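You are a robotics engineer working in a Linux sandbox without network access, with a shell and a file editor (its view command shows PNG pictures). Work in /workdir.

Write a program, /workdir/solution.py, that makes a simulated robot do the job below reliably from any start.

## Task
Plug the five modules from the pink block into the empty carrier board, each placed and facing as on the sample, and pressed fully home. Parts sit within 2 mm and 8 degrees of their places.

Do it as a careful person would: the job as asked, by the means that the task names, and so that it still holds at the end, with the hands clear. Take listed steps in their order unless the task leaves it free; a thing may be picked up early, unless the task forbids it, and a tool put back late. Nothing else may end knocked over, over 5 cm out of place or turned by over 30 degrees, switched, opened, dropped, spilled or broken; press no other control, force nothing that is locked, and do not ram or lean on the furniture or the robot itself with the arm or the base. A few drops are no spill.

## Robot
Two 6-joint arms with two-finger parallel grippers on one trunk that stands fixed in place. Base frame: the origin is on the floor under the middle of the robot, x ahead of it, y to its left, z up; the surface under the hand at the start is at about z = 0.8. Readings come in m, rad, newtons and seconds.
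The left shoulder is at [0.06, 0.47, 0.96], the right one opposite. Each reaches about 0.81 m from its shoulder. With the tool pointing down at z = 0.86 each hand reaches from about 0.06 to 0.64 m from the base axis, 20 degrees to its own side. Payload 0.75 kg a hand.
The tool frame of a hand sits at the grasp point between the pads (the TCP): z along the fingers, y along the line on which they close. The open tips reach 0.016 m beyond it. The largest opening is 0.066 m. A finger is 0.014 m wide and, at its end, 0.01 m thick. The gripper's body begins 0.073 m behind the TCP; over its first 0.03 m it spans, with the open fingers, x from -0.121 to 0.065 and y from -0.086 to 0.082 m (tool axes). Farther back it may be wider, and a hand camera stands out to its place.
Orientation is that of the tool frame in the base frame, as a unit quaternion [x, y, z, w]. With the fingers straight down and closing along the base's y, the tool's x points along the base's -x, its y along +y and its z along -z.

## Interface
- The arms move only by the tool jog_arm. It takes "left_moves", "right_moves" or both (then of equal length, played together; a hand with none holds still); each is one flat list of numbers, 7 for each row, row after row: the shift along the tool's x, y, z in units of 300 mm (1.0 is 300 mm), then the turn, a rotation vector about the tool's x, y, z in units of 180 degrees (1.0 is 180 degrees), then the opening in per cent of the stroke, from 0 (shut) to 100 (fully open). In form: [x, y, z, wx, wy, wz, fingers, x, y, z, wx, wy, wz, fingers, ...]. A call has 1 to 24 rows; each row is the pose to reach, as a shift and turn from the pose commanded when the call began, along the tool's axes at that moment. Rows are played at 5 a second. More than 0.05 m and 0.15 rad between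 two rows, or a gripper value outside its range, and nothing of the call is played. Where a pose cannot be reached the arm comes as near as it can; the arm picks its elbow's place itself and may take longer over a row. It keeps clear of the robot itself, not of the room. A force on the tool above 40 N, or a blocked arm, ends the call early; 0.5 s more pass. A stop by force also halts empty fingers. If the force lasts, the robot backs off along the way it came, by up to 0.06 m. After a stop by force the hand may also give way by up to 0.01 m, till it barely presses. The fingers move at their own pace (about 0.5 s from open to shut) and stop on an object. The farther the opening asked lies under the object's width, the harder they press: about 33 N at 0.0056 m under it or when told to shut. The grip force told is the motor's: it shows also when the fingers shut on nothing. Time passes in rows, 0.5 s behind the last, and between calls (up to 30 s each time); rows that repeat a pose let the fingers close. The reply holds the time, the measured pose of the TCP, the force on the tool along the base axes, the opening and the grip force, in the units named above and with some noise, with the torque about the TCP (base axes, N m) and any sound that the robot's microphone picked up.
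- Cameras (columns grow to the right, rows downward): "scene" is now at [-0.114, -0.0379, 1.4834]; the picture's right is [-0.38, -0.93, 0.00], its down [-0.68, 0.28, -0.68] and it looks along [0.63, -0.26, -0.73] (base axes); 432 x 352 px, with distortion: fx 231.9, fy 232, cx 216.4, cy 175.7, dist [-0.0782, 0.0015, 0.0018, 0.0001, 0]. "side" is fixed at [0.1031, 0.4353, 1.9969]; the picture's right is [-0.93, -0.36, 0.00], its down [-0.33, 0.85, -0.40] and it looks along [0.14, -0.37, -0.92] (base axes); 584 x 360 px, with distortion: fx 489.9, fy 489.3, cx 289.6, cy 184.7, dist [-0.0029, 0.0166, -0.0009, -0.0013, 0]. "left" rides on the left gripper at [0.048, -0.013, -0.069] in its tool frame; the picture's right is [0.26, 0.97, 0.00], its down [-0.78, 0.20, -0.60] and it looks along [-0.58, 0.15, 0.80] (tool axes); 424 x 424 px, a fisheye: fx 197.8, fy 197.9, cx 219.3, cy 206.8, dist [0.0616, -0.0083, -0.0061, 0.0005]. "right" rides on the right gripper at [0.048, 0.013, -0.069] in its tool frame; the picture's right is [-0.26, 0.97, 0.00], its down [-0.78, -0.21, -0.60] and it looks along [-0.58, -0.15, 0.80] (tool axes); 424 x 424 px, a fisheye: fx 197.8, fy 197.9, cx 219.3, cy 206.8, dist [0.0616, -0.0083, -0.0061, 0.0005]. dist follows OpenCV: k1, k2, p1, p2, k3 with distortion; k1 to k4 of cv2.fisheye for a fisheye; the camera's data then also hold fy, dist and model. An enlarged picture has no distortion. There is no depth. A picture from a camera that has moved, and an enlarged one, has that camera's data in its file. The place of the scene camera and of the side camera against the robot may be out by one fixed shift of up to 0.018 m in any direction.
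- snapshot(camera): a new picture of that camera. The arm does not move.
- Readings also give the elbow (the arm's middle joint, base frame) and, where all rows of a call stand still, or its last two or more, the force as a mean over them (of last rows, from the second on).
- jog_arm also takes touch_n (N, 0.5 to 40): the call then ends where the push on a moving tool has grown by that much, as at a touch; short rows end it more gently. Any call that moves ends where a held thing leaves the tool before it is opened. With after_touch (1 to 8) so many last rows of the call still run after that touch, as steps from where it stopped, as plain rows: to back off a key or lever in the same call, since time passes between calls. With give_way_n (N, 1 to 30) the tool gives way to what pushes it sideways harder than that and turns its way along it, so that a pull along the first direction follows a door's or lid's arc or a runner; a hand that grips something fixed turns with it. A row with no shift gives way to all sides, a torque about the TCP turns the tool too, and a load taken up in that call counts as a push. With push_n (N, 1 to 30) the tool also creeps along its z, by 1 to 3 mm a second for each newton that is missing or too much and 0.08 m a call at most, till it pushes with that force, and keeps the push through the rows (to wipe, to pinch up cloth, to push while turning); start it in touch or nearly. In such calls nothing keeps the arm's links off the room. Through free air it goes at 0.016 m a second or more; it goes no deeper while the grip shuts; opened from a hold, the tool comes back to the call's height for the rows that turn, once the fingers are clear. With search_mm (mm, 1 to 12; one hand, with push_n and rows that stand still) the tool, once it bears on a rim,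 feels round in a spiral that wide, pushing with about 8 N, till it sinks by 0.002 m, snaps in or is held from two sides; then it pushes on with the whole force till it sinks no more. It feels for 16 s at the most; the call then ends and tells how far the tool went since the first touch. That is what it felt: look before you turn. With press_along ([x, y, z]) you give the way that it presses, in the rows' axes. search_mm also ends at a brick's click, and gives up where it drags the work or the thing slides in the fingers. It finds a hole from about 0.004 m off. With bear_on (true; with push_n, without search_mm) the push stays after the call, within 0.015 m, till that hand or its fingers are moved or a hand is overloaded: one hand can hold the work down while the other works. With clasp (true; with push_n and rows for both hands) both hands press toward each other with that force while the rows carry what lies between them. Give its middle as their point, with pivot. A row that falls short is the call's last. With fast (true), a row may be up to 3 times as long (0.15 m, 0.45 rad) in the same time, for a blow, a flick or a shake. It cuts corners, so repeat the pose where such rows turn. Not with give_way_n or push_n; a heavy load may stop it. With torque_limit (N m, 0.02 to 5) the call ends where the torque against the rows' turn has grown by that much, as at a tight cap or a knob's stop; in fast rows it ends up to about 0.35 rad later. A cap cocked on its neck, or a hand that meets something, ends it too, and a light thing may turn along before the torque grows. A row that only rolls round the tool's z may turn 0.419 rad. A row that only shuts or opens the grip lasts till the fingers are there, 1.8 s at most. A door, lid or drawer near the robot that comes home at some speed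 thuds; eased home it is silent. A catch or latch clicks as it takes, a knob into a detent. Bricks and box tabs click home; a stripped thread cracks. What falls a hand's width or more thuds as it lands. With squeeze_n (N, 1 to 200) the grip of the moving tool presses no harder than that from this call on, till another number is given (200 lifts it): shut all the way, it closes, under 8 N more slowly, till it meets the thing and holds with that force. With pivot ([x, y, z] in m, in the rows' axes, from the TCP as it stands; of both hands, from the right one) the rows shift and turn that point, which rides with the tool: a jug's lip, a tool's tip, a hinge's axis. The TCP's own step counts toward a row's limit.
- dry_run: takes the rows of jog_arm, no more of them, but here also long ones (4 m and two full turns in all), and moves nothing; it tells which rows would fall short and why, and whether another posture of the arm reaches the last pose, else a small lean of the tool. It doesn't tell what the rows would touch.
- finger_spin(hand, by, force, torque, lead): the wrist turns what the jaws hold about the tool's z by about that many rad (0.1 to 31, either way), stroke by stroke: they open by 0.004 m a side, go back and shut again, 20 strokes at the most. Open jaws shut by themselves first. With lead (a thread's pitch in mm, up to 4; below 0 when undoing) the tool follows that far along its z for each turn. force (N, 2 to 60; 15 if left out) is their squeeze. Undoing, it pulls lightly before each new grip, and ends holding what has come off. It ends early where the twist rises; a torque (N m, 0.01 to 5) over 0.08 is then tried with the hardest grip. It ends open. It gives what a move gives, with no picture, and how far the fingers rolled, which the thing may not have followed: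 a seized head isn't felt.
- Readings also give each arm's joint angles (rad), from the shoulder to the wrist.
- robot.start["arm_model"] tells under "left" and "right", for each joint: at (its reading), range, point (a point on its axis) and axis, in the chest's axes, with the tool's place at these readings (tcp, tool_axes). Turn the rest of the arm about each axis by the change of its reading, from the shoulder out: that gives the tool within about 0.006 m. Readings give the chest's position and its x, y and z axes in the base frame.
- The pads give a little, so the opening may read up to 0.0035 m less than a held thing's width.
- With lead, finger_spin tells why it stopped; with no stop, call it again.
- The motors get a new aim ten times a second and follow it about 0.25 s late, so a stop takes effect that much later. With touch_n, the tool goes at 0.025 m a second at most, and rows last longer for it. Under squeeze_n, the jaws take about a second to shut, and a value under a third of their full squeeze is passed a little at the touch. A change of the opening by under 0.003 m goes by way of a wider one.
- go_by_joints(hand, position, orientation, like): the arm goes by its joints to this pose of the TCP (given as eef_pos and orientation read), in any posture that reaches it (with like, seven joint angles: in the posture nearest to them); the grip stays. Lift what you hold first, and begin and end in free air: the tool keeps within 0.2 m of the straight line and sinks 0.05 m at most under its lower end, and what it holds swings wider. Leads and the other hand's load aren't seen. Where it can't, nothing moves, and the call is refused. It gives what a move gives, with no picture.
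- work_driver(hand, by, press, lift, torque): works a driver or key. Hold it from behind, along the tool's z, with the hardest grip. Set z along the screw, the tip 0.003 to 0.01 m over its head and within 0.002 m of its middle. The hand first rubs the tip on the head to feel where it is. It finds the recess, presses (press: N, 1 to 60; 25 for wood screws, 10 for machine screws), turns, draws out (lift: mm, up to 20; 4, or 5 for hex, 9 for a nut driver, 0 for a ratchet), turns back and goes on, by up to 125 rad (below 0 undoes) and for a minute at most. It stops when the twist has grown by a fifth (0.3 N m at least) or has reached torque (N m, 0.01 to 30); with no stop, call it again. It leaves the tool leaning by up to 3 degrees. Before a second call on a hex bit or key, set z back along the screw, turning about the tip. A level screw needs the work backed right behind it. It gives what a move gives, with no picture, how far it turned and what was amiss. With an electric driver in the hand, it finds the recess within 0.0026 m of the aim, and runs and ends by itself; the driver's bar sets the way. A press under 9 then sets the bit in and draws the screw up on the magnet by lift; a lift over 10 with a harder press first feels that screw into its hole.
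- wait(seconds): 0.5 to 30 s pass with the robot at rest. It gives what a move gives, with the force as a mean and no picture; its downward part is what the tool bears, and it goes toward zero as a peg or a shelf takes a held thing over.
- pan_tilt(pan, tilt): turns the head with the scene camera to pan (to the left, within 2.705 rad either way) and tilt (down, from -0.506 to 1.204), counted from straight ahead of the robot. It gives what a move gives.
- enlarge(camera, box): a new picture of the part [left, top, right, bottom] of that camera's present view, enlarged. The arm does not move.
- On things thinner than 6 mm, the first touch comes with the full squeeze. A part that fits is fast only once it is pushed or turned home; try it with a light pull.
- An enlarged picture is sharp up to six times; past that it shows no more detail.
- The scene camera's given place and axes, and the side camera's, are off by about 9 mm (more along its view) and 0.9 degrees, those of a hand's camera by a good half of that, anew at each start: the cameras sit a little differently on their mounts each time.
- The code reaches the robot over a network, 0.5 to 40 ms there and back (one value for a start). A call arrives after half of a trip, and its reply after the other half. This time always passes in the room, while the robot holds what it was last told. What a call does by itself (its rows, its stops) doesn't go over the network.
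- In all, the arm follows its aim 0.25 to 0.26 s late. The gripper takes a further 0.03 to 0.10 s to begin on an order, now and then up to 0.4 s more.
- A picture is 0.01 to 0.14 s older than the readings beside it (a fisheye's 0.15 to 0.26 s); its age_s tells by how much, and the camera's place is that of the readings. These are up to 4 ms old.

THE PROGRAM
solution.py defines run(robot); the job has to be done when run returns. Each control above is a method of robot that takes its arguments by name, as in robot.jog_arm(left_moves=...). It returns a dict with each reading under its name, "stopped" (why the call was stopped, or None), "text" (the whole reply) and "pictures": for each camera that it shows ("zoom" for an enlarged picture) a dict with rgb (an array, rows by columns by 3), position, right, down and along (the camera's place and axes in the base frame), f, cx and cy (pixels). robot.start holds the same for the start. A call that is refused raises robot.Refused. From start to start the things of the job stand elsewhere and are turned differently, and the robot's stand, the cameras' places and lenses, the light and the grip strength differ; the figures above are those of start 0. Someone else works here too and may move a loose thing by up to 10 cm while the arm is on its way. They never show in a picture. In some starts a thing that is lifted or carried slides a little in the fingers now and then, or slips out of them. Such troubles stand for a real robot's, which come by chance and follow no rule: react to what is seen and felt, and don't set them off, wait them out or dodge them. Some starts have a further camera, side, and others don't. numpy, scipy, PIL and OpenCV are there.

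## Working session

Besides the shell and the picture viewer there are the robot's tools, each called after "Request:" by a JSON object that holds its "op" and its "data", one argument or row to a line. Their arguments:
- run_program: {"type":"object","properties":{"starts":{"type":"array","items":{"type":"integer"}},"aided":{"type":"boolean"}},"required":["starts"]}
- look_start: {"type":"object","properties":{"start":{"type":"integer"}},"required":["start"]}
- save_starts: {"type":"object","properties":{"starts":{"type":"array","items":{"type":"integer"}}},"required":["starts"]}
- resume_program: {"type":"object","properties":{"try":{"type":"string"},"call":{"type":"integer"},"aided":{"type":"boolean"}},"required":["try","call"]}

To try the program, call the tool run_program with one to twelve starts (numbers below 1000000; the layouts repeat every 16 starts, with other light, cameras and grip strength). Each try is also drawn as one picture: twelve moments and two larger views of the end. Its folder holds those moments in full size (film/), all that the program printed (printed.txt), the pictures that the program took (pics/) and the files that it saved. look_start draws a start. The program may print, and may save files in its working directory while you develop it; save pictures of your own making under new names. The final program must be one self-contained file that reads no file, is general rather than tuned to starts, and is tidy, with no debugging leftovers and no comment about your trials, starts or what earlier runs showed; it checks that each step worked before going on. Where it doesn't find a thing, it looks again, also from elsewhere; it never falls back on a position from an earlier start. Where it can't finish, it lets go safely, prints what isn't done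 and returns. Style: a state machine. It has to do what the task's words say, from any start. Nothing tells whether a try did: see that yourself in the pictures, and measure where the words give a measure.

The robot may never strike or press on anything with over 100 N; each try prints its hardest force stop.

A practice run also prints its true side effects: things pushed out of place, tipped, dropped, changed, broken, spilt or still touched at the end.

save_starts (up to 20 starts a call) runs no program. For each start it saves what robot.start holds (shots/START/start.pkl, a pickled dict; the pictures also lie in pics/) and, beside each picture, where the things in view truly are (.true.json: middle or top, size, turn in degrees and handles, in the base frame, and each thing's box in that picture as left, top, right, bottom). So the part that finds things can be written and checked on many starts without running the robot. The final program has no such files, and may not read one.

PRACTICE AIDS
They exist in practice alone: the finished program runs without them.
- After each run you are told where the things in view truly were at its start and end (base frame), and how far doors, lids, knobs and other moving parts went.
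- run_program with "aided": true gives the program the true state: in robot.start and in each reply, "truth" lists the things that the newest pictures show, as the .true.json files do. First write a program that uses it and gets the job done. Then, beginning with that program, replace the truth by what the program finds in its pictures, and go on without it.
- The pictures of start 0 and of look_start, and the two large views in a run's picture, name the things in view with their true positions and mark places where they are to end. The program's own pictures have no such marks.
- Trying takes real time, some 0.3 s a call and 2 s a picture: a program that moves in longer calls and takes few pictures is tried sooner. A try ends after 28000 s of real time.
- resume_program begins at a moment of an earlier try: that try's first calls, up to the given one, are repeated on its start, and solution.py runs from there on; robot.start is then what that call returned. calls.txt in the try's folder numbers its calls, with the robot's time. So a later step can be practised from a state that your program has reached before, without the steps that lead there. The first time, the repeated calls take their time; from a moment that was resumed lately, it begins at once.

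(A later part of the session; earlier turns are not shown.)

```bash
cd /workdir && cat src/20_vision.py
```

```text
# ---------------------------------------------------------------- pictures

class View:
    """A picture with its lens, the camera's pose, and what stands in the way: (shape, pose) pairs."""

    def __init__(self, picture):
        self.rgb = np.asarray(picture['rgb'], np.float32)
        self.size = np.array(self.rgb.shape[1::-1])
        self.focus = np.array([picture['f'], picture.get('fy', picture['f'])])
        self.centre = np.array([picture['cx'], picture['cy']])
        self.model, self.dist = picture.get('model'), picture.get('dist')
        u, _, vt = np.linalg.svd(np.array([picture['right'], picture['down'], picture['along']], float).T)
        self.pose = frame(u @ vt, 1000 * np.asarray(picture['position']))
        self.screens = []

    @property
    def eye(self):
        return self.pose[:3, 3]

    def project(self, points):
        local = (points - self.eye) @ self.pose[:3, :3]
        xy, z, k = local[..., :2], local[..., 2:], self.dist
        if self.model == 'fisheye':
            a = np.arctan2(norm(xy)[..., None], z)
            xy = unit(xy) * a * (1 + k[0] * a**2 + k[1] * a**4 + k[2] * a**6 + k[3] * a**8)
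        else:
            xy = xy / np.maximum(z, 1.0)
            if k is not None:
                r2 = np.minimum((xy**2).sum(-1, keepdims=True), 2.5)
                xy = xy * (1 + k[0] * r2 + k[1] * r2**2)
        return xy * self.focus + self.centre

    def shows(self, points, screens=()):
        """Which of these points lie in the picture with nothing known in front of them."""
        flat = points.reshape(-1, 3)
        pixels = self.project(flat)
        shown = np.all((pixels >= 3) & (pixels <= self.size - 4), axis=-1)
        for shape, pose in [*self.screens, *screens]:
            local = inv(pose)
            shown &= shape.cast(apply(local, self.eye), apply(local, flat))[0] < 0
        return shown.reshape(points.shape[:-1])

    def colours(self, points):
        """The picture laid onto a grid of points."""
        pixels = self.project(points)
        pitch = np.median(norm(np.diff(pixels, axis=1)))
        return sample(cv2.GaussianBlur(self.rgb, (0, 0), min(0.35 * pitch, 8) + 0.01), pixels)


def sample(image, pixels):
    pixels = pixels.astype(np.float32)
    return cv2.remap(image, pixels[..., 0], pixels[..., 1], cv2.INTER_LINEAR, borderMode=cv2.BORDER_REPLICATE)


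def tone(rgb):
    """Brightness and two colour contrasts, with most of the shading taken out."""
    r, g, b = np.moveaxis(np.asarray(rgb, np.float32), -1, 0)
    level = (r + g + b) / 3 + 30
    return np.stack([0.6 * np.log(level), (r - g) / 1.414 / level, (r + g - 2 * b) / 2.449 / level], -1)


# ---------------------------------------------------------------- finding a shape by its colours

def sketch(shape, T, size, scale):
    """The shape at pose T in a camera's frame, drawn on wood: (tones, the weight of each pixel)."""
    canvas = np.empty((2 * size, 2 * size, 4), np.uint8)
    canvas[:] = (*PAINT['wood'], 0)
    eye = inv(T)[:3, 3]
    ends = np.cumsum([len(part[0]) for part in shape.parts])[:-1]
    corners = apply(T, shape.corners)
    pixels = np.split(((corners[:, :2] / corners[:, 2:] * 2 * scale + size - 0.5) * 16).astype(np.int32), ends)
    order = [(np.sign(eye[2]) * part[0][0, 2], -norm(part[0].mean(0) - eye), k) for k, part in enumerate(shape.parts)]
    for *_, k in sorted(order):
        cv2.fillConvexPoly(canvas, cv2.convexHull(pixels[k]), (*shape.paint[k], 255), cv2.LINE_8, 4)
    canvas = cv2.resize(canvas, (size, size), interpolation=cv2.INTER_AREA)
    rim = np.ones((2 * (size // 14) + 1,) * 2, np.uint8)
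    return tone(canvas[..., :3]), cv2.dilate(canvas[..., 3], rim).astype(np.float32) / 255


def match(view, shape, place, turns, span, size=28):
    """Slide sketches of the shape, its middle within span of the place, over the picture.

    Gives the best correlation and the pose for each of the turns."""
    distance = norm(place - view.eye)
    along = (place - view.eye) / distance
    right = unit(np.cross(along, Z + 1e-3 * X))
    camera = frame(np.c_[right, np.cross(along, right), along], view.eye)
    pitch = 2.2 * shape.radius / size
    slack = round(span / pitch)
    steps = (np.arange(size + 2 * slack) - (size - 1) / 2 - slack) * pitch
    points = apply(camera, grid(steps, steps, distance))
    tones, shown = tone(view.colours(points)), view.shows(points)
    tones[~shown] = np.median(tones[shown], axis=0) if shown.any() else 0
    windows = np.lib.stride_tricks.sliding_window_view(tones - tones.mean((0, 1)), (size, size), (0, 1))
    windows = windows.reshape(-1, 3, size * size)
    poses = [frame(R, place - R @ shape.middle) for R in turns]
    sketches, weights = zip(*(sketch(shape, inv(camera) @ T, size, distance / pitch) for T in poses))
    sketches = np.reshape(sketches, (len(poses), -1, 3)).transpose(0, 2, 1)
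    weights = np.reshape(weights, (len(poses), -1))
    weights = weights / weights.sum(1, keepdims=True)
    sketches = sketches - (sketches * weights[:, None]).sum(2, keepdims=True)
    weighted = sketches * weights[:, None]
    spread = (windows**2).sum(1) @ weights.T - sum((windows[:, c] @ weights.T)**2 for c in range(3))
    own = (weighted * sketches).sum((1, 2))
    scores = windows.reshape(len(windows), -1) @ weighted.reshape(len(poses), -1).T
    scores /= np.sqrt(np.maximum(spread, 0.15 * own) * own)
    found = []
    for T, column in zip(poses, scores.T):
        down, across = np.array(divmod(column.argmax(), 2 * slack + 1)) - slack
        found.append((float(column.max()), shift(camera[:3, :2] @ (across, down) * pitch) @ T))
    return found


def likeness(view, shape, T):
    """How well the picture's colours agree with the shape at this very pose, from -1 to 1."""
    return match(view, shape, apply(T, shape.middle), [T[:3, :3]], 0, size=56)[0][0]


def at_height(view, point, z):
    """The point moved along its line of sight to the height z."""
    return view.eye + (point - view.eye) * (z - view.eye[2]) / (point[2] - view.eye[2])


def colour_spots(view, module, centre, span, count):
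    """Places near the table where a patch of the module's colour and size stands out."""
    steps = np.arange(-span, span + 1, 3.0)
    points = grid(centre[0] + steps, centre[1] + steps, TABLE + PLUG_END)
    shown = view.shows(points)
    if not shown.any():
        return []
    hues = tone(view.colours(points))[..., 1:]
    hues += tone(PAINT['wood'])[1:] - np.median(hues[shown], axis=0)
    wanted = unit(tone(PAINT[module.colour])[1:])
    strength = hues @ wanted - 1.2 * np.abs(hues @ (-wanted[1], wanted[0]))
    floor = max(0.05, tone(PAINT['wood'])[1:] @ wanted + 0.1 if module.colour == 'yellow' else 0)
    strength = (np.clip(strength - floor, 0, 0.25) * shown).astype(np.float32)
    strength = cv2.GaussianBlur(strength, (0, 0), 3) - 1.5 * cv2.GaussianBlur(strength, (0, 0), 11)
    peaks = (strength == cv2.dilate(strength, np.ones((13, 13), np.uint8))) & (strength > 0.004)
    return list(points[peaks][np.argsort(-strength[peaks])[:count]])


# ---------------------------------------------------------------- fitting a shape to its edges

def outline(view, shape, T, screens):
    """The shape's edge points that should show: index, pixel, outward normal, paint inside and outside."""
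    eye = apply(inv(T), view.eye)
    rays = shape.points - eye
    index = np.flatnonzero((shape.face1 * rays).sum(1) * (shape.face2 * rays).sum(1) < 0)
    points, printed = shape.points[index], shape.owner[index] < 0
    out = unit(np.cross(shape.along[index], points - eye))
    out[(out * (shape.face1 + shape.face2)[index]).sum(1) < 0] *= -1
    pixel = out * norm(points - eye)[:, None] / view.focus[0]
    beyond = shape.cast(eye, points + 2 * pixel)[1]
    inside = shape.paint[shape.owner[index]]
    outside = np.where(beyond[:, None] >= 0, shape.paint[beyond], np.nan)
    shown = shape.cast(eye, points + 0.05 * out)[0] < 0.3
    shown[~printed] &= ~(np.abs(inside - outside).sum(1) < 60)[~printed]
    shown[printed] &= (outside.sum(1) > 400)[printed]
    shown[printed] &= shape.cast(eye, (points - 3 * pixel)[printed])[1] == beyond[printed]
    for side in (-1, 1):
        shown[shown] = view.shows(apply(T, (points + side * (0.6 * out + 2 * pixel))[shown]), screens)
    pixels = view.project(apply(T, points))
    tangent = unit(view.project(apply(T, points + 0.1 * shape.along[index])) - pixels)
    normal = np.c_[tangent[:, 1], -tangent[:, 0]]
    normal[((view.project(apply(T, points + pixel)) - pixels) * normal).sum(1) < 0] *= -1
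    return [a[shown] for a in (index, pixels, normal, inside, outside)]


def find_edges(view, pixels, normal, inside, outside, printed, reach):
    """The three likeliest edges across each outline point: their offsets in pixels and their strengths."""
    steps = np.arange(-reach - 3, reach + 3.01, 0.5)
    across = pixels[:, None] + steps[:, None] * normal[:, None]
    tangent = np.c_[-normal[:, 1], normal[:, 0]][:, None]
    profile = sum(sample(view.rgb, across + d * tangent) for d in (-1.5, -0.5, 0.5, 1.5)) / 4
    colour = {d: profile[:, 6 + d:len(steps) - 6 + d] for d in range(-5, 6)}
    inner, outer = (colour[-3] + colour[-4]) / 2, (colour[3] + colour[4]) / 2
    expected = tone(inside)[:, None] - np.where(np.isnan(outside[:, None]), tone(outer), tone(outside)[:, None])
    contrast = ((tone(inner) - tone(outer)) * unit(expected)).sum(-1)
    slope = ((colour[-1] - colour[1]) * unit(inner - outer)).sum(-1)
    strength = np.clip(contrast / 0.25, 0, 1) * np.clip(slope / 14, 0, 1)
    grey = {d: c[printed].mean(-1) for d, c in colour.items()}
    flank = np.minimum(grey[-5], grey[5])
    slope[printed] = (grey[-3] + grey[3]) / 2 - (grey[-1] + 2 * grey[0] + grey[1]) / 4
    strength[printed] = np.clip((flank - grey[0]) / (0.12 * flank + 4), 0, 1)
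    before, at, after = slope[:, :-2], slope[:, 1:-1], slope[:, 2:]
    strength = np.where((at >= before) & (at > after) & (strength[:, 1:-1] > 0.15), strength[:, 1:-1], 0)
    places = steps[7:-7] + 0.25 * np.clip((before - after) / np.minimum(before - 2 * at + after, -1e-6), -1, 1)
    best = np.argsort(-strength * (1 + 1e-4 * at), axis=1)[:, :3]
    return np.take_along_axis(places, best, 1), np.take_along_axis(strength, best, 1)


@dataclass
class Fit:
    pose: np.ndarray
    edges: float = 0.0      # the share of the outline that lies on edges in the picture
    doubt: float = 99.0     # mm, for one pixel of error in the edges
    colours: float = 0.0

    @property
    def score(self):
        return (self.edges + self.colours) / 2


def fit_edges(view, shape, start, reaches=(12, 6, 3, 2), screens=(), leeway=(20, 0.3)):
    """Move the shape from the start pose until its outline lies on the picture's edges."""
    T = start
    spring = np.diag(np.repeat(1 / np.square(leeway), 3))
    for reach in reaches:
        index, pixels, normal, inside, outside = outline(view, shape, T, screens)
        if len(index) < 12:
            return Fit(T)
        places, strengths = find_edges(view, pixels, normal, inside, outside, shape.owner[index] < 0, reach)
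        trust, rows = shape.trust[index], np.arange(len(index))
        for width in np.geomspace(reach, max(0.5, reach / 5), 5):
            points = apply(T, shape.points[index])
            now = view.project(points)
            miss = places - ((now - pixels) * normal).sum(1)[:, None]
            weight = strengths / (1 + (miss / width)**2)**2
            chosen = weight.argmax(1)
            miss, weight = miss[rows, chosen], weight[rows, chosen] * trust / max(width, 1)**2
            gradient = np.stack([((view.project(points + 0.01 * e) - now) * normal).sum(1) * 100 for e in (X, Y, Z)], 1)
            J = np.c_[gradient, np.cross(points - T[:3, 3], gradient)]
            H = J.T @ (J * weight[:, None]) + spring
            T = moved(T, np.linalg.solve(H, J.T @ (weight * miss) - spring @ offset(start, T)))
    on_edge = (np.abs(miss) < 1.2) & (strengths[rows, chosen] > 0)
    variance = np.diag(np.linalg.inv(H)) @ np.repeat((1, 15**2), 3)
    return Fit(T, float(np.average(on_edge, weights=trust)), math.sqrt(variance))


def turns_of(tilts, step):
    """Rotations by each tilt (degrees) toward several sides, at headings a step (degrees) apart."""
    return [turn(Z * yaw * DEG) @ turn(np.array([math.cos(side), math.sin(side), 0]) * tilt * DEG)
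            for tilt, sides in tilts for side in np.arange(sides) * 2 * math.pi / sides
            for yaw in range(0, 360, step)]


UPRIGHT = turns_of([(0, 1)], 10)
TIPPED = turns_of([(20, 4), (40, 4), (65, 4), (100, 8), (135, 4), (180, 1)], 15)


def fit_resting(view, shape, place, turns, span, tries=2, floor=TABLE):
    """Fit a shape that rests near the place in one of the given turns."""
    guesses = []
    for _, T in sorted(match(view, shape, place, turns, span), key=lambda found: -found[0]):
        if len(guesses) < tries and all(norm(offset(T, other)[3:]) > 28 * DEG for other in guesses):
            middle = apply(T, shape.middle)
            guesses.append(shift(at_height(view, middle, floor + shape.height(T)) - middle) @ T)
    reach = min(16, max(4, round(0.1 * shape.radius * view.focus[0] / norm(place - view.eye))))
    fits = [fit_edges(view, shape, T, (reach, reach, max(3, reach // 2), 3, 2)) for T in guesses]
    for fit in fits:
        fit.colours = likeness(view, shape, fit.pose)
    return max(fits, key=lambda fit: fit.score)


def fit_fingers(view, fingers, tool):
    """Fit the dark fingers, whose place before the camera is only roughly known."""
    index, _, normal, *_ = outline(view, fingers, tool, ())
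    points, normal = apply(tool, fingers.points[index[::3]]), normal[::3]
    light = np.log(cv2.GaussianBlur(view.rgb.max(-1), (0, 0), 3) + 30)
    shifts = np.array(list(itertools.product(np.arange(-15, 15.1, 1.5), repeat=3)))
    pixels = view.project(points + shifts[:, None])
    contrast = np.clip(sample(light, pixels + 5 * normal) - sample(light, pixels - 5 * normal), -1, 0.8)
    return fit_edges(view, fingers, shift(shifts[contrast.mean(1).argmax()]) @ tool, (12, 8, 4, 3, 2), leeway=(10, 0.02))
```

```bash
cd /workdir && cat src/30_arm.py; cat dev/exp1.py dev/trailer.py dev/dbg.py
```

```text
# ---------------------------------------------------------------- the robot

DOWN = np.diag([-1.0, 1.0, -1.0])
FLANGE = np.array([[0.0, 0.0, 1.0], [0.0, 1.0, 0.0], [-1.0, 0.0, 0.0]])
FULL_GAP = 66.1
JOINT_LOW = np.array([-2.9, -2.6, 0.62, -1.7, 0.35, -2.9])
JOINT_HIGH = np.array([2.9, -0.15, 2.6, 1.7, 2.08, 2.9])
SLACK_FORWARD = np.array([1, 10, 4, 3, 3, 3]) / 1000        # how far a joint's aim must lead before it moves
SLACK_BACK = np.array([1, 16, 3, 3, 3, 3]) / 1000


class Setback(Exception):
    """A step did not work out; the message says what was seen or felt."""


def pointing(yaw, lean=(0, 0)):
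    """A tool pointing down, turned by the yaw, its wrist leaning by the given angles toward x and y."""
    return turn(np.cross(Z, (*lean, 0))) @ turn(Z * yaw) @ DOWN


class Body:
    """The robot's calls and its newest readings."""

    def __init__(self, robot):
        self.robot, self.readings = robot, robot.start

    def call(self, name, **arguments):
        try:
            reply = getattr(self.robot, name)(**arguments)
        except self.robot.Refused as refusal:
            raise Setback(f'{name} was refused: {refusal}') from refusal
        if 'left_eef_pos' in reply:
            self.readings = reply
        return reply

    def enlarge(self, camera, lens, place, radius):
        """An enlarged picture of a ball round the place; lens is the camera's whole view, at its present pose."""
        along = unit(place - lens.eye)
        right = unit(np.cross(along, lens.pose[:3, 1]))
        a = np.linspace(0, 2 * math.pi, 16)[:, None]
        pixels = lens.project(place + radius * (np.cos(a) * right + np.sin(a) * np.cross(along, right)))
        low = np.clip(pixels.min(0), 0, lens.size - 40)
        high = np.clip(pixels.max(0) + 1, low + 30, lens.size)
        return View(self.call('enlarge', camera=camera, box=[int(v) for v in (*low, *high)])['pictures']['zoom'])


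class Head:
    """The scene camera."""

    def __init__(self, body):
        self.body = body
        self.error = np.zeros(3)
        self.lens = View(body.readings['pictures']['scene'])

    def face(self, place):
        way = place - self.lens.eye
        self.body.call('pan_tilt', pan=math.atan2(way[1], way[0]), tilt=min(1.2, math.atan2(-way[2], norm(way[:2]))))
        self.body.call('wait', seconds=0.5)
        self.lens = View(self.body.call('snapshot', camera='scene')['pictures']['scene'])

    def look(self, place, radius):
        view = self.body.enlarge('scene', self.lens, place + self.error, radius)
        view.pose = shift(-self.error) @ view.pose
        return view


class Arm:
    """One arm with its gripper and camera.

    The motors' readings differ from where the fingers truly are.  Poses named 'read' or 'aim' are
    in the readings' terms; all others are true poses, by way of the calibration in self.errors.
    """

    def __init__(self, body, hand):
        self.body, self.hand = body, hand
        start = body.readings
        model = start['arm_model'][hand]
        chest = frame(np.transpose(start['chest axes']), 1000 * np.array(start['chest position']))
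        joints = apply(chest, 1000 * np.array([*model['point'], model['tcp']]))
        self.shoulder = joints[1]
        self.upper, self.fore, self.wrist = norm(np.diff(joints[[1, 3, 5, 7]], axis=0))
        self.errors = np.zeros(15)      # joint offsets, the tool's shift and turn, the arm's shift
        self.sightings = []
        self.aim = self.read()
        self.opening = self.gap
        self.lens = View(start['pictures'][hand])
        self.given_mount = inv(self.aim) @ self.lens.pose
        self.mount = self.given_mount

    # -- kinematics

    def chain(self, a):
        upper = turn(Z * a[0]) @ turn(Y * a[1])
        fore = upper @ turn(Y * a[2])
        hand = fore @ turn(X * a[3]) @ turn(Y * a[4]) @ turn(X * a[5])
        reach = self.upper * upper[:, 0] + self.fore * fore[:, 0] + self.wrist * hand[:, 0]
        return frame(hand @ FLANGE, self.shoulder + reach)

    def angles(self, T):
        x, y, z = T[:3, 3] - self.wrist * T[:3, 2] - self.shoulder
        cosine = (x * x + y * y + z * z - self.upper**2 - self.fore**2) / (2 * self.upper * self.fore)
        bend = math.acos(max(-1, min(1, cosine)))
        waist = math.atan2(y, x)
        shoulder = -math.atan2(z, math.hypot(x, y)) - math.atan2(self.fore * math.sin(bend),
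                                                                 self.upper + self.fore * math.cos(bend))
        R = (turn(Z * waist) @ turn(Y * (shoulder + bend))).T @ T[:3, :3] @ FLANGE.T
        return np.array([waist, shoulder, bend, math.atan2(R[1, 0], -R[2, 0]),
                         math.acos(max(-1, min(1, R[0, 0]))), math.atan2(R[0, 1], R[0, 2])])

    def true(self, read, errors=None):
        e = self.errors if errors is None else errors
        return shift(e[12:]) @ self.chain(self.angles(read) + e[:6]) @ frame(turn(e[9:12]), e[6:9])

    def joints_for(self, T):
        e = self.errors
        return self.angles(shift(-e[12:]) @ T @ inv(frame(turn(e[9:12]), e[6:9]))) - e[:6]

    def margin(self, T):
        """How far the joints stay from their useful limits at this pose; below 0 it is out of reach."""
        a = self.joints_for(T)
        return float(np.minimum(a - JOINT_LOW, JOINT_HIGH - a).min())

    def learn(self, view, seen, known):
        """Refine the calibration from a landmark that lies at the known pose and was seen at another."""
        self.sightings.append((view.read, known @ inv(seen) @ view.tool))
        usual = np.repeat((0.02, 0.06, 1, 0.006, 20), 3)
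        scatter = np.repeat((0.6, 0.003), 3)

        def misfit(e):
            misses = [offset(self.true(read, e * usual), tool) / scatter for read, tool in self.sightings[-30:]]
            return np.concatenate([e, *misses])
        self.errors = usual * least_squares(misfit, self.errors / usual, loss='soft_l1', f_scale=2, max_nfev=12).x

    # -- readings

    def reading(self, name):
        return self.body.readings[f'{self.hand}_{name}']

    def read(self):
        return frame(Rotation.from_quat(self.reading('orientation')).as_matrix(), 1000 * np.array(self.reading('eef_pos')))

    @property
    def tool(self):
        return self.true(self.read())

    @property
    def gap(self):
        return 1000 * self.reading('finger_gap')

    def look(self, place, radius):
        self.lens.pose = self.tool @ self.mount
        view = self.body.enlarge(self.hand, self.lens, place, radius)
        view.read = view.pose @ inv(self.given_mount)
        view.tool = self.true(view.read)
        view.pose = view.tool @ self.mount
        view.screens = [(finger_shape(self.gap, 75), view.tool)]
        return view

    # -- motion

    def play(self, aims, openings=None, **options):
        """Play rows of aims; a stop on the way raises a Setback."""
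        openings = openings or [self.opening] * len(aims)
        for first in range(0, len(aims), 20):
            rows, origin = [], inv(self.aim)
            for self.aim, self.opening in zip(aims[first:first + 20], openings[first:first + 20]):
                step = origin @ self.aim
                rows += [*step[:3, 3] / 300, *turn_of(step[:3, :3]) / math.pi, min(100, 100 * self.opening / FULL_GAP)]
            reply = self.body.call('jog_arm', **{f'{self.hand}_moves': [float(v) for v in rows]}, **options)
            if reply['stopped']:
                self.aim = self.read()
                raise Setback(f'the {self.hand} arm stopped: {reply["stopped"]}')

    def path(self, A, B, stride):
        """Aims from A to B on a straight line, turning the way that the wrist can follow."""
        yaw = heading(A[:3, :3] @ DOWN)
        change = self.angles(B) - self.angles(A)
        sweep = change[0] - change[5]
        sweep += (heading(B[:3, :3] @ DOWN) - yaw - sweep + math.pi) % (2 * math.pi) - math.pi
        rotation = math.hypot(sweep, angle(A[:3, 2], B[:3, 2]))
        count = max(1, math.ceil(max(norm(B[:3, 3] - A[:3, 3]) / stride, rotation / 0.115)))
        return [frame(swing(Z, -(A + (B - A) * s)[:3, 2]) @ turn(Z * (yaw + sweep * s)) @ DOWN, (A + (B - A) * s)[:3, 3])
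                for s in np.arange(1, count + 1) / count]

    def move(self, *poses, opening=None, stride=30):
        aims = [self.aim]
        for T in poses:
            aims += self.path(aims[-1], self.chain(self.joints_for(T)), stride)
        aims = aims[1:] + [aims[-1]] * 2
        self.play(aims, None if opening is None else [opening] * len(aims))

    def travel(self, T, height, opening=None):
        """Go up, across with the tool at least that high over the table, and down to the pose."""
        here = self.tool
        top = max(TABLE + height, min(here[2, 3], T[2, 3]))
        self.move(*[shift(Z * max(0, top - P[2, 3])) @ P for P in (here, T)], T, opening=opening)

    def nudge(self, T):
        """One short move toward the pose, with each joint's aim leading by what its friction takes."""
        now, wanted = self.angles(self.read()), self.joints_for(T)
        lead = self.angles(self.aim) - now
        lead = np.where(wanted - now > 0.001, np.maximum(lead, SLACK_FORWARD), lead)
        lead = np.where(wanted - now < -0.001, np.minimum(lead, -SLACK_BACK), lead)
        aims = self.path(self.aim, self.chain(wanted + np.clip(lead, -0.06, 0.06)), 12)
        self.play(aims)

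    def settle(self, T, sideways=0.6, vertical=1.5, tries=8):
        """Nudge until the tool is at the pose; tells whether it got there."""
        for attempt in range(tries + 1):
            miss = offset(self.tool, T)
            if norm(miss[:2]) < sideways and abs(miss[2]) < vertical and norm(miss[3:]) < DEG:
                return True
            if attempt < tries:
                self.nudge(T)
        return False

    def grip(self, opening, **options):
        self.play([self.aim] * 3, [opening] * 3, **options)

    # -- viewpoints

    def viewpoints(self, place, distance):
        """Poses in reach from which the camera sees the place clear of the fingers."""
        sight = unit(np.array([28.0, 0.4 * self.given_mount[1, 3], TIP]) - self.mount[:3, 3])
        outward = unit((place - self.shoulder)[:2])
        poses = []
        for yaw, lean in itertools.product(np.arange(0, 360, 30) * DEG, (0, 15 * DEG, 30 * DEG)):
            R = pointing(yaw, -outward * lean)
            T = frame(R, place - R @ (self.mount[:3, 3] + distance * sight))
            body = apply(T, GRIPPER_BODY)
            if T[2, 3] > TABLE + 70 and body[:, 2].min() > TABLE + 90 and self.margin(shift(Z * 30) @ T) > 0.03:
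                poses.append(T)
        return poses


GRIPPER_BODY = np.array([(-110, -25, -95), (-110, 25, -95), (-121, -25, -119), (-121, 25, -119), (66, -25, -80),
                         (66, 25, -80), (55, -25, -68), (55, 25, -68), (-25, -86, -73), (-25, 86, -73),
                         (25, -86, -73), (25, 86, -73)], float)


BOARD=board_shape({})
def calibrate(arm,W):
    s=np.sign(arm.shoulder[1])
    arm.travel(frame(pointing(-s*0.3),(400,s*200,960)),120)
    mounts=[]
    for g in (55,30):
        arm.grip(g);v=arm.look(apply(arm.tool,(0,0,-2)),g/2+22);v.screens=[];f=fit_fingers(v,finger_shape(arm.gap),v.tool);mounts.append(inv(f.pose)@v.pose)
    arm.mount=moved(mounts[0],offset(*mounts)/2);print('mount',offset(np.eye(4),inv(arm.given_mount)@arm.mount)/np.repeat((1,DEG),3))
    V=arm.viewpoints(W[:3,3],230);A=np.array([arm.joints_for(T) for T in V])*(3,3,3,2,2,1);used=[]
    for i in range(3):
        j=np.argmax(np.min([norm(A-A[u]) for u in used],0)) if used else np.argmin(norm(A-A.mean(0)));used.append(j)
        arm.travel(V[j],110,opening=66);v=arm.look(W[:3,3],110)
        f=fit_resting(v,BOARD,W[:3,3],[turn(Z*d*DEG)@W[:3,:3] for d in(-6,0,6)],45,floor=800.6);print('board %.2f %.2f %.2f'%(f.edges,f.colours,f.doubt),offset(W,f.pose)/np.repeat((1,DEG),3))
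        arm.learn(v,f.pose,W)
def D(x): return x/np.repeat((1,DEG),3)
def run(robot):
    body=Body(robot);L,R=arms=[Arm(body,h) for h in('left','right')];head=Head(body)
    W=frame(turn(-Z*np.pi/2),(372,80,812))
    R.move(frame(pointing(0.5),(330,-400,1050)))
    calibrate(L,W)
    for yaw,pitch,roll in((90,0,0),(90,35,0),(90,-35,0),(0,0,25)):
        Rt=pointing(-yaw*DEG)@turn(Y*pitch*DEG)@turn(X*roll*DEG)
        T=frame(Rt,apply(W,(-25,4.5,0))-Rt@(3.7,0,16))
        print('margin',L.margin(T))
        if L.margin(T)<0: T=frame(turn(Z*np.pi)@Rt,apply(W,(-25,4.5,0))-turn(Z*np.pi)@Rt@(3.7,0,16));print('margin',L.margin(T))
        L.travel(shift(Z*25)@T,90,opening=0);print(L.settle(shift(Z*10)@T))
        for z in (6,2,-2,-6,-10,-14):
            L.move(shift(Z*z)@T);print('  ',z,D(offset(T,L.tool)),L.reading('force'))
        v=L.look(apply(T,(12,0,16)),45);note('touch')
        f=fit_edges(v,BOARD,W,(20,12,6,3,2));tool=W@inv(f.pose)@v.tool;F=finger_shape(L.gap)
        print('TOUCH',yaw,pitch,roll,'%.2f %.2f'%(f.edges,f.doubt),D(offset(v.tool,tool)),'lowest visual point',apply(tool,F.corners)[:,2].min()-812,'gap',L.gap,'tilt',tool[2,:3])
    m=MODULES[2];c=np.array([292,-11,807.])
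    V=L.viewpoints(c,170);L.travel(V[len(V)//2],90,opening=42);v=L.look(c,50);f=fit_resting(v,m.shape,c,UPRIGHT,25);print(f)
    P=frame(turn(Z*heading(f.pose)),(*f.pose[:2,3],812))
    opts=[]
    for flip in(0,np.pi):
        for pitch in (0,15,25):
            Rg=pointing(flip)@turn(Y*pitch*DEG);G=frame(Rg,-Rg@(3,0,12)+(0,0,-0.8))
            opts.append((min(L.margin(P@G),L.margin(W@m.seat()@G),0.2)-pitch/1000,G));print(flip,pitch,L.margin(P@G),L.margin(W@m.seat()@G))
    G=max(opts,key=lambda o:o[0])[1]
    L.travel(shift(Z*30)@P@G,70);print(L.settle(shift(Z*15)@P@G))
    v=L.look(P[:3,3],30);note('hover');f=fit_edges(v,m.shape,P,(24,12,6,3,2));print(f.edges,f.doubt,D(offset(P,f.pose)));P=f.pose
    for z in(8,3,0,0):
        L.nudge(shift(Z*z)@P@G);print('  ',z,D(offset(P@G,L.tool)))
    L.grip(0);print('gap',L.gap,L.reading('grasp_force'),body.readings['text'][-300:])
    v=L.look(P[:3,3],27);note('gripped');f=fit_edges(v,m.shape,P,(24,12,6,3,2));print(f.edges,f.doubt,D(offset(P,f.pose)));H=inv(v.tool)@f.pose;print('in hand',D(offset(inv(G),H)))
    L.move(shift(Z*90)@P@G);v=L.look(apply(L.tool,H[:3,3]),27);note('lifted');f=fit_edges(v,m.shape,v.tool@H,(24,12,6,3,2));H=inv(v.tool)@f.pose;print('in hand',f.edges,D(offset(inv(G),H)),'gap',L.gap)
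    S=W@m.seat()
    L.travel(shift(Z*30)@S@inv(H),90)
    for it in range(3):
        goal=shift(Z*(SOCKET_TOP+PLUG_END-SEATED+3))@S@inv(H)
        for k in range(5): L.nudge(goal);print('  ',D(offset(goal,L.tool)))
        v=L.look(apply(L.tool,H[:3,3])-Z*10,60);note('over')
        f=fit_edges(v,m.shape,v.tool@H,(12,6,3,2));H=inv(v.tool)@f.pose
        b=fit_edges(v,BOARD,W,(20,12,6,3,2),screens=[(m.shape,f.pose)]);S=b.pose@m.seat()
        print('module %.2f %.2f board %.2f %.2f'%(f.edges,f.doubt,b.edges,b.doubt),D(offset(W,b.pose)),'rel',D(offset(S,f.pose)),'in hand',D(offset(inv(G),H)))
    goal=S@inv(H)
    for z in(9,7.5,6,4,2):
        L.nudge(shift(Z*z)@goal);print('  ',z,D(offset(goal,L.tool)),L.reading('force'),'lead',offset(L.read(),L.aim)[:3])
    for k in range(9):
        L.play([shift(-Z*3)@L.aim]*3);t=body.readings['text'];print('  push',D(offset(goal,L.tool)),L.reading('force'),'lead',offset(L.read(),L.aim)[:3],L.gap,[l for l in t.split('\n') if 'sound' in l or 'hear' in l or 'click' in l])
        if k%2==0:
            v=L.look(apply(L.tool,H[:3,3])-Z*5,60);note('push');f=fit_edges(v,m.shape,v.tool@H,(12,6,3,2));H=inv(v.tool)@f.pose
            b=fit_edges(v,BOARD,b.pose,(20,12,6,3,2),screens=[(m.shape,f.pose)])
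            print('module %.2f %.2f board %.2f %.2f'%(f.edges,f.doubt,b.edges,b.doubt),D(offset(W,b.pose)),'rel',D(offset(b.pose@m.seat(),f.pose)),'in hand',D(offset(inv(G),H)))
    L.play([L.read()]*2);L.grip(38);L.move(shift(Z*45)@goal)
    v=L.look(S[:3,3],60);note('after');f=fit_edges(v,m.shape,S,(20,12,6,3,2));b=fit_edges(v,BOARD,W,(20,12,6,3,2),screens=[(m.shape,f.pose)])
    print('module %.2f %.2f board %.2f %.2f'%(f.edges,f.doubt,b.edges,b.doubt),D(offset(W,b.pose)),'rel',D(offset(b.pose@m.seat(),f.pose)))

# ---- dev logging (not in the final file)
import pickle as _pk, time as _time, traceback as _tb, inspect as _ins
np.set_printoptions(precision=2, suppress=True, linewidth=200)
_LOG = []
class _Spy:
    def __init__(s, robot): s._r = robot; s.start = robot.start; s.Refused = robot.Refused; _LOG.append(('start', {}, robot.start, ''))
    def __getattr__(s, name):
        def f(**k):
            r = getattr(s._r, name)(**k)
            _LOG.append((name, k, r, '<'.join(x.function for x in _ins.stack(0)[2:7]))); return r
        return f
def note(kind, **k): _LOG.append(('note', k, {}, kind))
_run = run
def run(robot):
    t = _time.time(); c = _time.process_time()
    try: _run(_Spy(robot))
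    except Exception: _tb.print_exc(file=__import__('sys').stdout)
    finally:
        _pk.dump(_LOG, open('log.pkl', 'wb'))
        print('wall %.0f cpu %.0f pictures %d' % (_time.time() - t, _time.process_time() - c, sum(n in ('enlarge', 'snapshot') for n, *_ in _LOG)))
import os
os.environ['OPENBLAS_NUM_THREADS']='1'
from sol import *
import pickle,time,glob
np.set_printoptions(precision=2,suppress=True,linewidth=220)
def log(run): return pickle.load(open(glob.glob(f'/workdir/runs/{run}/log.pkl')[0],'rb'))
def wr(n, im): cv2.imwrite('/workdir/v/' + n + '.png', im[:, :, ::-1])
def mosaic(n, ims, cols=3):
    h = max(i.shape[0] for i in ims); w = max(i.shape[1] for i in ims)
    W = np.zeros((h * -(-len(ims) // cols), w * min(cols, len(ims)), 3), np.uint8)
    for k, i in enumerate(ims): W[h * (k // cols):, w * (k % cols):][:i.shape[0], :i.shape[1]] = i
    wr(n, W)
def draw(view, items=(), s=1, text='', screens=()):
    im = cv2.resize(view.rgb.astype(np.uint8), None, fx=s, fy=s, interpolation=cv2.INTER_CUBIC if s>1 else cv2.INTER_AREA)
    for shape,T in items:
        for p in outline(view, shape, T, screens)[1]:
            cv2.circle(im, tuple(int(x) for x in ((p + 0.5) * s - 0.5) * 16), 12, (0, 255, 255), -1, cv2.LINE_AA, 4)
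    for i,l in enumerate(text.split('\n')):
        cv2.putText(im,l,(3,13+14*i),0,0.45,(0,0,0),3);cv2.putText(im,l,(3,13+14*i),0,0.45,(255,255,255),1)
    return im
def notes(L):
    pic=None;last=L[0][2]
    for n,k,r,t in L:
        if 'left_eef_pos' in r:last=r
        if n=='enlarge':pic=r['pictures']['zoom']
        if n=='note': yield t,k,pic,last
MOD={m.name:m for m in MODULES}
```

View /workdir/start0/pics/000_side.png

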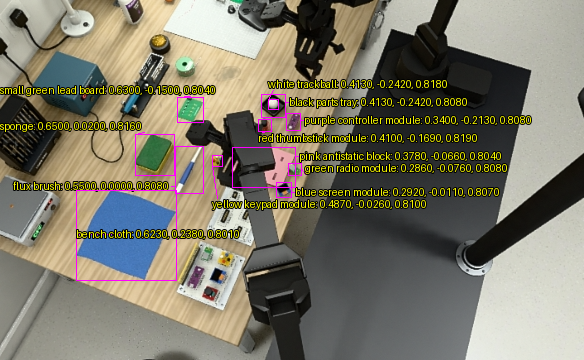

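```bash
cd /workdir && ls runs runs/008* shots/0 shots/0/pics v && cat runs/008*/printed.txt | head -120 && cat dev/tv.py dev/collect.py
```

```text
runs:
002_start0
003_start0
004_start0
005_start0
006_start0
007_start0
007_start1
008_start0

runs/008_start0:
calls.txt
film
film.png
log.pkl
pics
printed.txt
solution.py

shots/0:
pics
start.pkl

shots/0/pics:
000_left.json
000_left.png
000_left.true.json
000_right.json
000_right.png
000_right.true.json
000_scene.json
000_scene.png
000_scene.true.json
000_side.json
000_side.png
000_side.true.json

v:
left_all0.png
left_all1.png
s0_left.png
s0_right.png
s0_scene.png
s0_side.png
scene_all.png
t.png
t2.png
t3.png
mount [-6.89 -4.9   0.85 -0.2  -0.57  0.21]
board 0.95 0.92 0.25 [-4.08 -4.42  3.17 -3.75  1.01  0.19]
board 0.93 0.85 0.24 [-0.13  0.89 -1.16 -0.27 -0.01 -0.07]
board 0.94 0.88 0.22 [-0.54  0.08  0.37 -0.06  0.06  0.06]
margin 0.6449564258112771
False
   6 [ 0.87 -1.01  8.35 -0.39 -0.3   0.18] [4.3, -3.8, 2.2]
   2 [ 1.72 -1.76  7.78 -0.72 -0.61  0.16] [4.3, -4.2, 4.1]
   -2 [ 2.15 -2.39  6.52 -0.97 -0.67  0.14] [1.2, -1.9, 4.9]
   -6 [ 2.18 -2.44  2.41 -1.07 -0.73  0.11] [2.7, -2.3, 5.1]
   -10 [ 1.98 -2.55  2.01 -1.07 -0.73  0.1 ] [0.5, 0.4, 11.7]
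   -14 [ 2.11 -2.65  1.94 -0.99 -0.82  0.1 ] [-6.8, 9.1, 14.7]
TOUCH 90 0 0 0.99 0.12 [-0.04  0.57  0.04 -0.   -0.25  0.06] lowest visual point 1.409763277907814 gap 0.1 tilt [-0.02  0.02 -1.  ]
margin 0.05688634707322082
True
   6 [ 0.89 -1.26  9.3  -0.31  0.03  0.09] [-6.1, 10.3, 1.7]
   2 [ 1.31 -1.75  8.99 -0.47 -0.27 -0.02] [-1.2, 3.0, 4.8]
   -2 [ 1.42 -1.74  8.88 -0.55 -0.35 -0.05] [4.5, -9.5, 9.3]
   -6 [ 1.52 -1.85  8.8  -0.47 -0.43 -0.07] [5.2, -10.7, 15.6]
   -10 [ 1.52 -1.87  8.72 -0.4  -0.51 -0.1 ] [4.4, -11.4, 20.0]
   -14 [ 1.53 -1.86  8.61 -0.48 -0.59 -0.13] [-3.9, 1.4, 22.7]
TOUCH 90 35 0 0.97 0.19 [-1.28  0.47 -0.63 -0.28 -0.79 -0.14] lowest visual point 4.605755425098664 gap 0.1 tilt [ 0.56  0.02 -0.83]
margin 0.21317080357952534
False
   6 [-0.17 -1.22 11.53 -0.33 -0.2  -0.1 ] [-2.8, 1.4, 2.8]
   2 [-0.17 -2.07  8.83 -0.62 -0.15 -0.31] [-5.0, 3.6, 5.1]
   -2 [ 0.25 -2.42  5.25 -0.67 -0.14 -0.33] [-3.0, 2.6, 4.9]
   -6 [ 1.07 -2.91  3.14 -0.91 -0.31 -0.38] [-2.4, 3.2, 7.7]
   -10 [ 1.7  -3.57  2.88 -1.28 -0.48 -0.43] [-3.1, 4.7, 11.7]
   -14 [ 1.74 -3.98  2.83 -1.58 -0.58 -0.49] [-4.2, 9.1, 19.4]
TOUCH 90 -35 0 0.95 0.10 [ 0.99  2.08 -0.05  0.25  0.24  0.06] lowest visual point -0.08441227755452019 gap 0.1 tilt [-0.59  0.01 -0.81]
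margin 0.26075480515520444
True
   6 [ 0.54 -1.9   9.98 -0.77 -0.13  0.04] [4.5, -4.2, 2.1]
   2 [ 1.62 -1.67  9.57 -0.79 -0.51 -0.12] [2.1, -2.5, 5.3]
   -2 [ 1.52 -1.9   7.51 -0.94 -0.61 -0.13] [1.1, -0.4, 5.2]
   -6 [ 2.02 -2.52  5.14 -1.09 -0.72 -0.24] [1.4, 0.2, 9.6]
   -10 [ 2.22 -2.62  4.85 -1.36 -0.7  -0.26] [-2.9, 5.1, 17.8]
   -14 [ 2.38 -2.67  4.75 -1.49 -0.7  -0.26] [-5.0, 11.5, 24.2]
TOUCH 0 0 25 0.99 0.09 [1.31 1.31 0.74 0.5  0.09 0.08] lowest visual point 4.651547936137831 gap 0.1 tilt [-0.01 -0.44 -0.9 ]
Fit(pose=array([[ -0.67,   0.74,  -0.01, 290.69],
       [ -0.74,  -0.67,  -0.01, -23.09],
       [ -0.01,  -0.  ,   1.  , 812.53],
       [  0.  ,   0.  ,   0.  ,   1.  ]]), edges=0.9541984732824428, doubt=0.4092951689617067, colours=0.9314808249473572)
0 0 0.3615347191413417 0.6490989349667261
0 15 0.19269564320910626 0.4207815323583547
0 25 0.050461829016734905 0.22381878056093496
3.141592653589793 0 0.38220579410434896 0.4467751526396091
3.141592653589793 15 0.5029026761922432 0.37513351768301206
3.141592653589793 25 0.5169302161016031 0.22954036303256442
False
0.9382716049382716 0.1635158901182457 [ 0.9  -0.4   1.67 -0.43  0.31 -0.14]
   8 [ 0.23 -0.7   7.55 -0.2  -0.24 -0.01]
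   3 [ 0.6  -0.7   4.37 -0.09 -0.19 -0.03]
   0 [ 0.83 -0.89  2.91 -0.28 -0.01 -0.05]
   0 [ 0.89 -1.03  2.68 -0.21 -0.49 -0.2 ]
gap 28.5 32.9 angles: [0.25, -0.265, 0.0, 1.89, 0.009, 1.52, -0.246]
right_elbow: [0.0384, -0.4756, 1.2651]
left joints allow a turn about the tool's z of: [1.745, -4.189]
chest position: [-0.0001, 0.0001, 0.96]
chest axes: [[1.0, 0.0, 0.0002], [0.0, 1.0, 0.0], [-0.0002, 0.0, 1.0]]
head pan, tilt: [-0.387, 0.824]
0.7938144329896907 0.2377592185705554 [ 2.58 -2.63 -0.57 -0.15  0.65 -0.87]
in hand [ 0.27  1.13  3.29  1.17 -0.82  0.7 ]
in hand 0.7989690721649485 [ 0.34  1.07  3.1   1.67 -0.54  0.79] gap 28.5
   [-0.28  0.97  1.19  0.01 -0.06  0.02]
   [ 0.94 -0.55 -1.27 -0.24  0.03  0.25]
   [ 0.61  0.88 -1.26  0.25  0.18  0.19]
   [ 0.51 -0.35 -1.4   0.01 -0.06  0.01]
   [-0.69 -0.34 -1.21  0.01  0.11 -0.31]
module 0.95 0.45 board 1.00 0.11 [-0.6  -0.8   0.59 -0.03  0.37 -0.26] rel [-0.63  0.18  8.74  0.27 -0.29  0.16] in hand [ 0.33  0.95  3.06  1.58 -0.38  0.66]
   [-1.64  0.36  0.2   0.38  0.13  0.11]
   [-0.16 -0.66  0.67 -0.19  0.09 -0.07]
   [ 1.72  0.12  1.08 -0.19 -0.25  0.25]
   [-0.28  0.76  0.5  -0.02  0.25  0.01]
   [-0.18  0.66  0.4  -0.02  0.26 -0.15]
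module 0.97 0.44 board 1.00 0.11 [ 0.13 -0.62  0.42 -0.    0.25 -0.06] rel [-0.9   0.14 11.42  0.14  0.32 -0.18] in hand [ 0.37  0.91  2.97  1.51 -0.24  0.61]
   [ 1.44 -1.21  0.52 -0.33 -0.44  0.25]
   [-0.72 -1.15  0.35 -0.07  0.13 -0.22]
   [-0.42  0.15  0.59  0.09  0.13  0.03]
   [-0.22  0.16  0.79  0.09  0.13  0.03]
   [ 1.75 -1.12  0.33 -0.33 -0.59 -0.16]
module 0.97 0.43 board 0.99 0.11 [ 0.55 -0.92  0.39 -0.07  0.2  -0.07] rel [ 1.82 -1.35 11.07 -0.15 -0.5  -0.02] in hand [ 0.34  0.94  3.05  1.48 -0.23  0.57]
   9 [-2.17  2.4   7.87  0.65  0.48 -0.02] [-9.2, 11.9, 0.2] lead [-0.04  0.93 -5.44]
   7.5 [ 0.08 -0.35  8.65  0.08  0.08 -0.11] [-8.6, 9.3, 3.1] lead [ 1.21 -0.37 -5.07]
   6 [ 1.88 -3.23  8.28 -0.75 -0.56  0.09] [1.5, -3.4, 5.8] lead [-1.17  3.41 -8.24]
   4 [ 0.02 -0.69  5.53 -0.42  0.11  0.24] [1.2, -2.1, 5.5] lead [-2.26  5.31 -9.86]
   2 [-0.04 -0.19  4.5  -0.18  0.03 -0.08] [-3.5, 5.0, 7.2] lead [ -2.32   3.61 -12.33]
  push [ 0.27  0.    2.84 -0.02  0.03 -0.08] [-4.4, 4.3, 10.1] lead [ -2.62   3.41 -13.63] 28.5 []
module 0.98 0.45 board 1.00 0.10 [ 0.1  -1.03  0.17  0.01  0.29 -0.07] rel [ 0.28 -0.53  2.78  0.22 -0.35 -0.08] in hand [ 0.31  0.95  3.22  1.14 -0.01  0.58]
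  push [ 0.05 -0.52 -0.06 -0.02  0.04 -0.19] [0.5, -0.1, 10.2] lead [ -2.42   3.91 -13.73] 28.5 ['heard: snap']
  push [ 0.16 -0.43 -1.03  0.06 -0.05 -0.19] [0.9, -0.7, 15.7] lead [ -2.52   3.81 -15.73] 28.5 []
module 0.97 0.46 board 0.99 0.10 [ 0.27 -0.78  0.04  0.02  0.28 -0.08] rel [ 0.42 -1.1  -1.16 -0.3  -0.58 -0.05] in hand [ 0.24  1.01  3.33  0.99 -0.51  0.46]
  push [ 0.25 -0.54 -1.25 -0.03 -0.13 -0.2 ] [-0.4, 0.6, 20.5] lead [ -2.62   3.91 -18.53] 28.5 []
  push [ 0.25 -0.64 -1.35 -0.03 -0.13 -0.2 ] [0.0, 2.0, 23.1] lead [ -2.62   4.01 -21.43] 28.5 []
module 0.95 0.44 board 1.00 0.10 [ 0.29 -0.84 -0.11  0.03  0.31 -0.09] rel [ 0.41 -1.14 -1.26 -0.29 -0.57 -0.14] in hand [ 0.27  0.94  3.24  1.1  -0.4   0.55]
  push [ 0.24 -0.86 -1.66 -0.11 -0.21 -0.2 ] [-2.1, 3.6, 26.4] lead [ -2.62   4.21 -24.13] 28.5 []
  push [ 0.48 -1.28 -2.42 -0.36 -0.27 -0.22] [-4.0, 6.3, 27.7] lead [ -2.92   4.61 -26.43] 28.5 []
module 0.98 0.41 board 0.99 0.10 [ 0.62 -0.93 -0.33  0.03  0.32 -0.08] rel [ 0.25 -0.97 -0.87  0.4  -0.76  0.5 ] in hand [ 0.91  0.66  1.86  1.07  0.54 -0.1 ]
  push [ 0.47 -1.69 -3.23 -0.44 -0.35 -0.23] [-5.8, 7.0, 29.7] lead [ -2.92   5.01 -28.63] 28.5 []
  push [ 0.44 -1.92 -3.56 -0.61 -0.51 -0.25] [-9.2, 11.7, 33.3] lead [ -2.92   5.21 -31.33] 28.5 []
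module 0.97 0.42 board 0.98 0.10 [ 0.6  -1.02 -0.28  0.01  0.31 -0.09] rel [ 0.18 -0.94 -0.68  0.62 -0.34  0.48] in hand [ 1.38  0.54  0.8   1.61  0.97 -0.08]
module 1.00 0.38 board 0.99 0.12 [ 0.41 -0.68  0.94 -0.01  0.25 -0.03] rel [ 0.19 -0.74 -0.76 -0.05  0.49  0.43]
wall 176 cpu 9 pictures 22
from dbg import *
import sys
class R:pass
BOARD=board_shape({});SAMPLE=board_shape({m:m.seat() for m in MODULES})
def go(run):
    L=log(run);R.start=L[0][2];body=Body(R);arms={h:Arm(body,h) for h in('left','right')};ims=[];fing={}
    for t,k,p,r in notes(L):
        v=View(p);body.readings=r;t0=time.time()
        if 'hand' in k:
            a=arms[k['hand']];v.read=v.pose@inv(a.given_mount);v.tool=a.true(v.read);v.pose=v.tool@a.mount;v.screens=[(finger_shape(a.gap,75),v.tool)]
        if t=='survey':
            truth=k['truth'];survey=v;TM={m.name:tt for m in MODULES for n,tt in truth.items() if m.name in n and 'module' in n}
            for m in MODULES:
                S=colour_spots(v,m,(420,0),380,6);c=1000*np.array(TM[m.name]['centre'])
                print(m.name,[(int(norm((s-c)[:2])),round(max(x[0] for x in match(v,m.shape,s,UPRIGHT[::2],12)),2)) for s in S])
            f=match(v,BOARD,np.array([400,50,806.]),UPRIGHT,260);f.sort(key=lambda x:-x[0]);print([(round(s,2),T[:3,3].round(0),round(heading(T)/DEG)) for s,T in f[:4]]);b0=f[0][1];b0=shift(at_height(v,b0[:3,3],812)-b0[:3,3])@b0
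            f=match(v,SAMPLE,np.array([400,150,820.]),UPRIGHT,260);f.sort(key=lambda x:-x[0]);print([(round(s,2),T[:3,3].round(0),round(heading(T)/DEG)) for s,T in f[:4]]);s0=f[0][1];s0=shift(at_height(v,s0[:3,3],812)-s0[:3,3])@s0
            ims.append(draw(v,[(BOARD,b0),(SAMPLE,s0)]))
        if t=='boards':
            f=fit_resting(v,BOARD,b0[:3,3],UPRIGHT,30,floor=800.6);g=fit_resting(v,SAMPLE,s0[:3,3]+(0,0,10),UPRIGHT,30,floor=800.6)
            for x in(f,g):print('  ',x.edges,x.colours,x.doubt,x.pose[:3,3],turn_of(x.pose[:3,:3]@turn(Z*np.pi/2))/DEG)
            W=frame(turn(Z*heading(f.pose)),at_height(v,f.pose[:3,3],812));S=frame(turn(Z*heading(g.pose)),at_height(v,g.pose[:3,3],812));ims.append(draw(v,[(BOARD,f.pose),(SAMPLE,g.pose)]))
        if t=='fing':
            v.screens=[];F=finger_shape(k['gap']);f=fit_fingers(v,F,v.tool);print('fing',f.edges,f.doubt,offset(np.eye(4),inv(a.given_mount)@inv(f.pose)@v.pose)/np.repeat((1,DEG),3));ims.append(draw(v,[(F,f.pose)]))
            a.mount=inv(f.pose)@v.pose
        if t=='board':
            f=fit_resting(v,BOARD,W[:3,3],[turn(Z*d*DEG)@W[:3,:3] for d in(-6,0,6)],45,floor=800.6);print('board %.2f %.2f %.2f'%(f.edges,f.colours,f.doubt),offset(W,f.pose)/np.repeat((1,DEG),3));ims.append(draw(v,[(BOARD,f.pose)]))
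            if f.edges>0.6:a.learn(v,f.pose,W)
        if t=='sample':
            f=fit_resting(v,SAMPLE,S[:3,3]+(0,0,10),[S[:3,:3]],25,floor=800.6);print('sample %.2f %.2f %.2f'%(f.edges,f.colours,f.doubt),offset(S,f.pose)/np.repeat((1,DEG),3));ims.append(draw(v,[(SAMPLE,f.pose)]))
            print('   ',[[round(likeness(v,m.shape,f.pose@m.seat(x)),2) for x in(0,np.pi)] for m in MODULES])
        if t in('mod','scene_mod'):
            m=MOD[k['name']];c=1000*np.array(TM[m.name]['centre'])
            f=fit_resting(v,m.shape,c,UPRIGHT,25);g=fit_resting(v,m.shape,c,TIPPED,25,tries=3)
            b=max(f,g,key=lambda x:x.score)
            print(t,m.name,' | '.join('%.2f %.2f %.2f'%(x.edges,x.colours,x.doubt)+' tilt %.1f yaw %.1f'%(angle(x.pose[:3,2],Z)/DEG,(heading(x.pose)/DEG-TM[m.name]['yaw']+180)%360-180) for x in(f,g)),b.pose[:3,3]-(c[0],c[1],800),'%.1fs'%(time.time()-t0));ims.append(draw(v,[(m.shape,b.pose)]))
    for h,a in arms.items():print(h,a.errors/np.repeat((DEG,DEG,1,DEG,1),3))
    return ims
if __name__=='__main__':
  for run in sys.argv[1:]: print(run);ims=go(run)
  mosaic('t',ims,7)

def run(robot):
    body=Body(robot);arms=[Arm(body,h) for h in('left','right')];head=Head(body)
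    truth={t['name']:t for t in robot.start['truth']}
    for arm in arms:
        s=np.sign(arm.shoulder[1])
        arm.move(frame(pointing(-s*0.5),(330,s*400,1050)))
    head.face(np.array([400,0,800.]))
    for t in body.readings['truth']: truth[t['name']]=t
    v=head.look(np.array([400,0,800.]),380)
    for t in body.readings['truth']: truth[t['name']]=t
    note('survey',truth=truth)
    pink=1000*np.array(truth['pink antistatic block']['centre']);board=pink+(-6,146,8)
    head.look(board+(0,85,0),190);note('boards')
    mods={m:1000*np.array(t['centre']) for m in MODULES for n,t in truth.items() if m.name in n and 'module' in n}
    rng=np.random.default_rng(int(pink.sum()))
    for m,p in mods.items(): head.look(p,60);note('scene_mod',name=m.name)
    for arm in arms:
        s=np.sign(arm.shoulder[1])
        arm.travel(frame(pointing(-s*0.3),(400,s*400*0.5,960)),120)
        for g in (55,30):
            arm.grip(g);arm.look(apply(arm.tool,(0,0,-2)),g/2+22);note('fing',hand=arm.hand,gap=arm.gap)
        arm.grip(66)
        V=arm.viewpoints(board,250);print(arm.hand,len(V))
        for i in rng.permutation(len(V))[:4]:
            arm.travel(V[i],110);arm.look(board,115);note('board',hand=arm.hand)
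        if s>0:
            V=arm.viewpoints(board+(0,170,0),220)
            for i in rng.permutation(len(V))[:2]:
                arm.travel(V[i],110);arm.look(board+(0,170,10),100);note('sample',hand=arm.hand)
        for m,p in mods.items():
            if (p[1]>0)!=(s>0): continue
            V=arm.viewpoints(p,170);print(m.name,len(V))
            for i in rng.permutation(len(V))[:2]:
                arm.travel(V[i],110);arm.look(p,55);note('mod',hand=arm.hand,name=m.name)
        arm.travel(frame(pointing(-s*0.5),(330,s*400,1050)),120)
```

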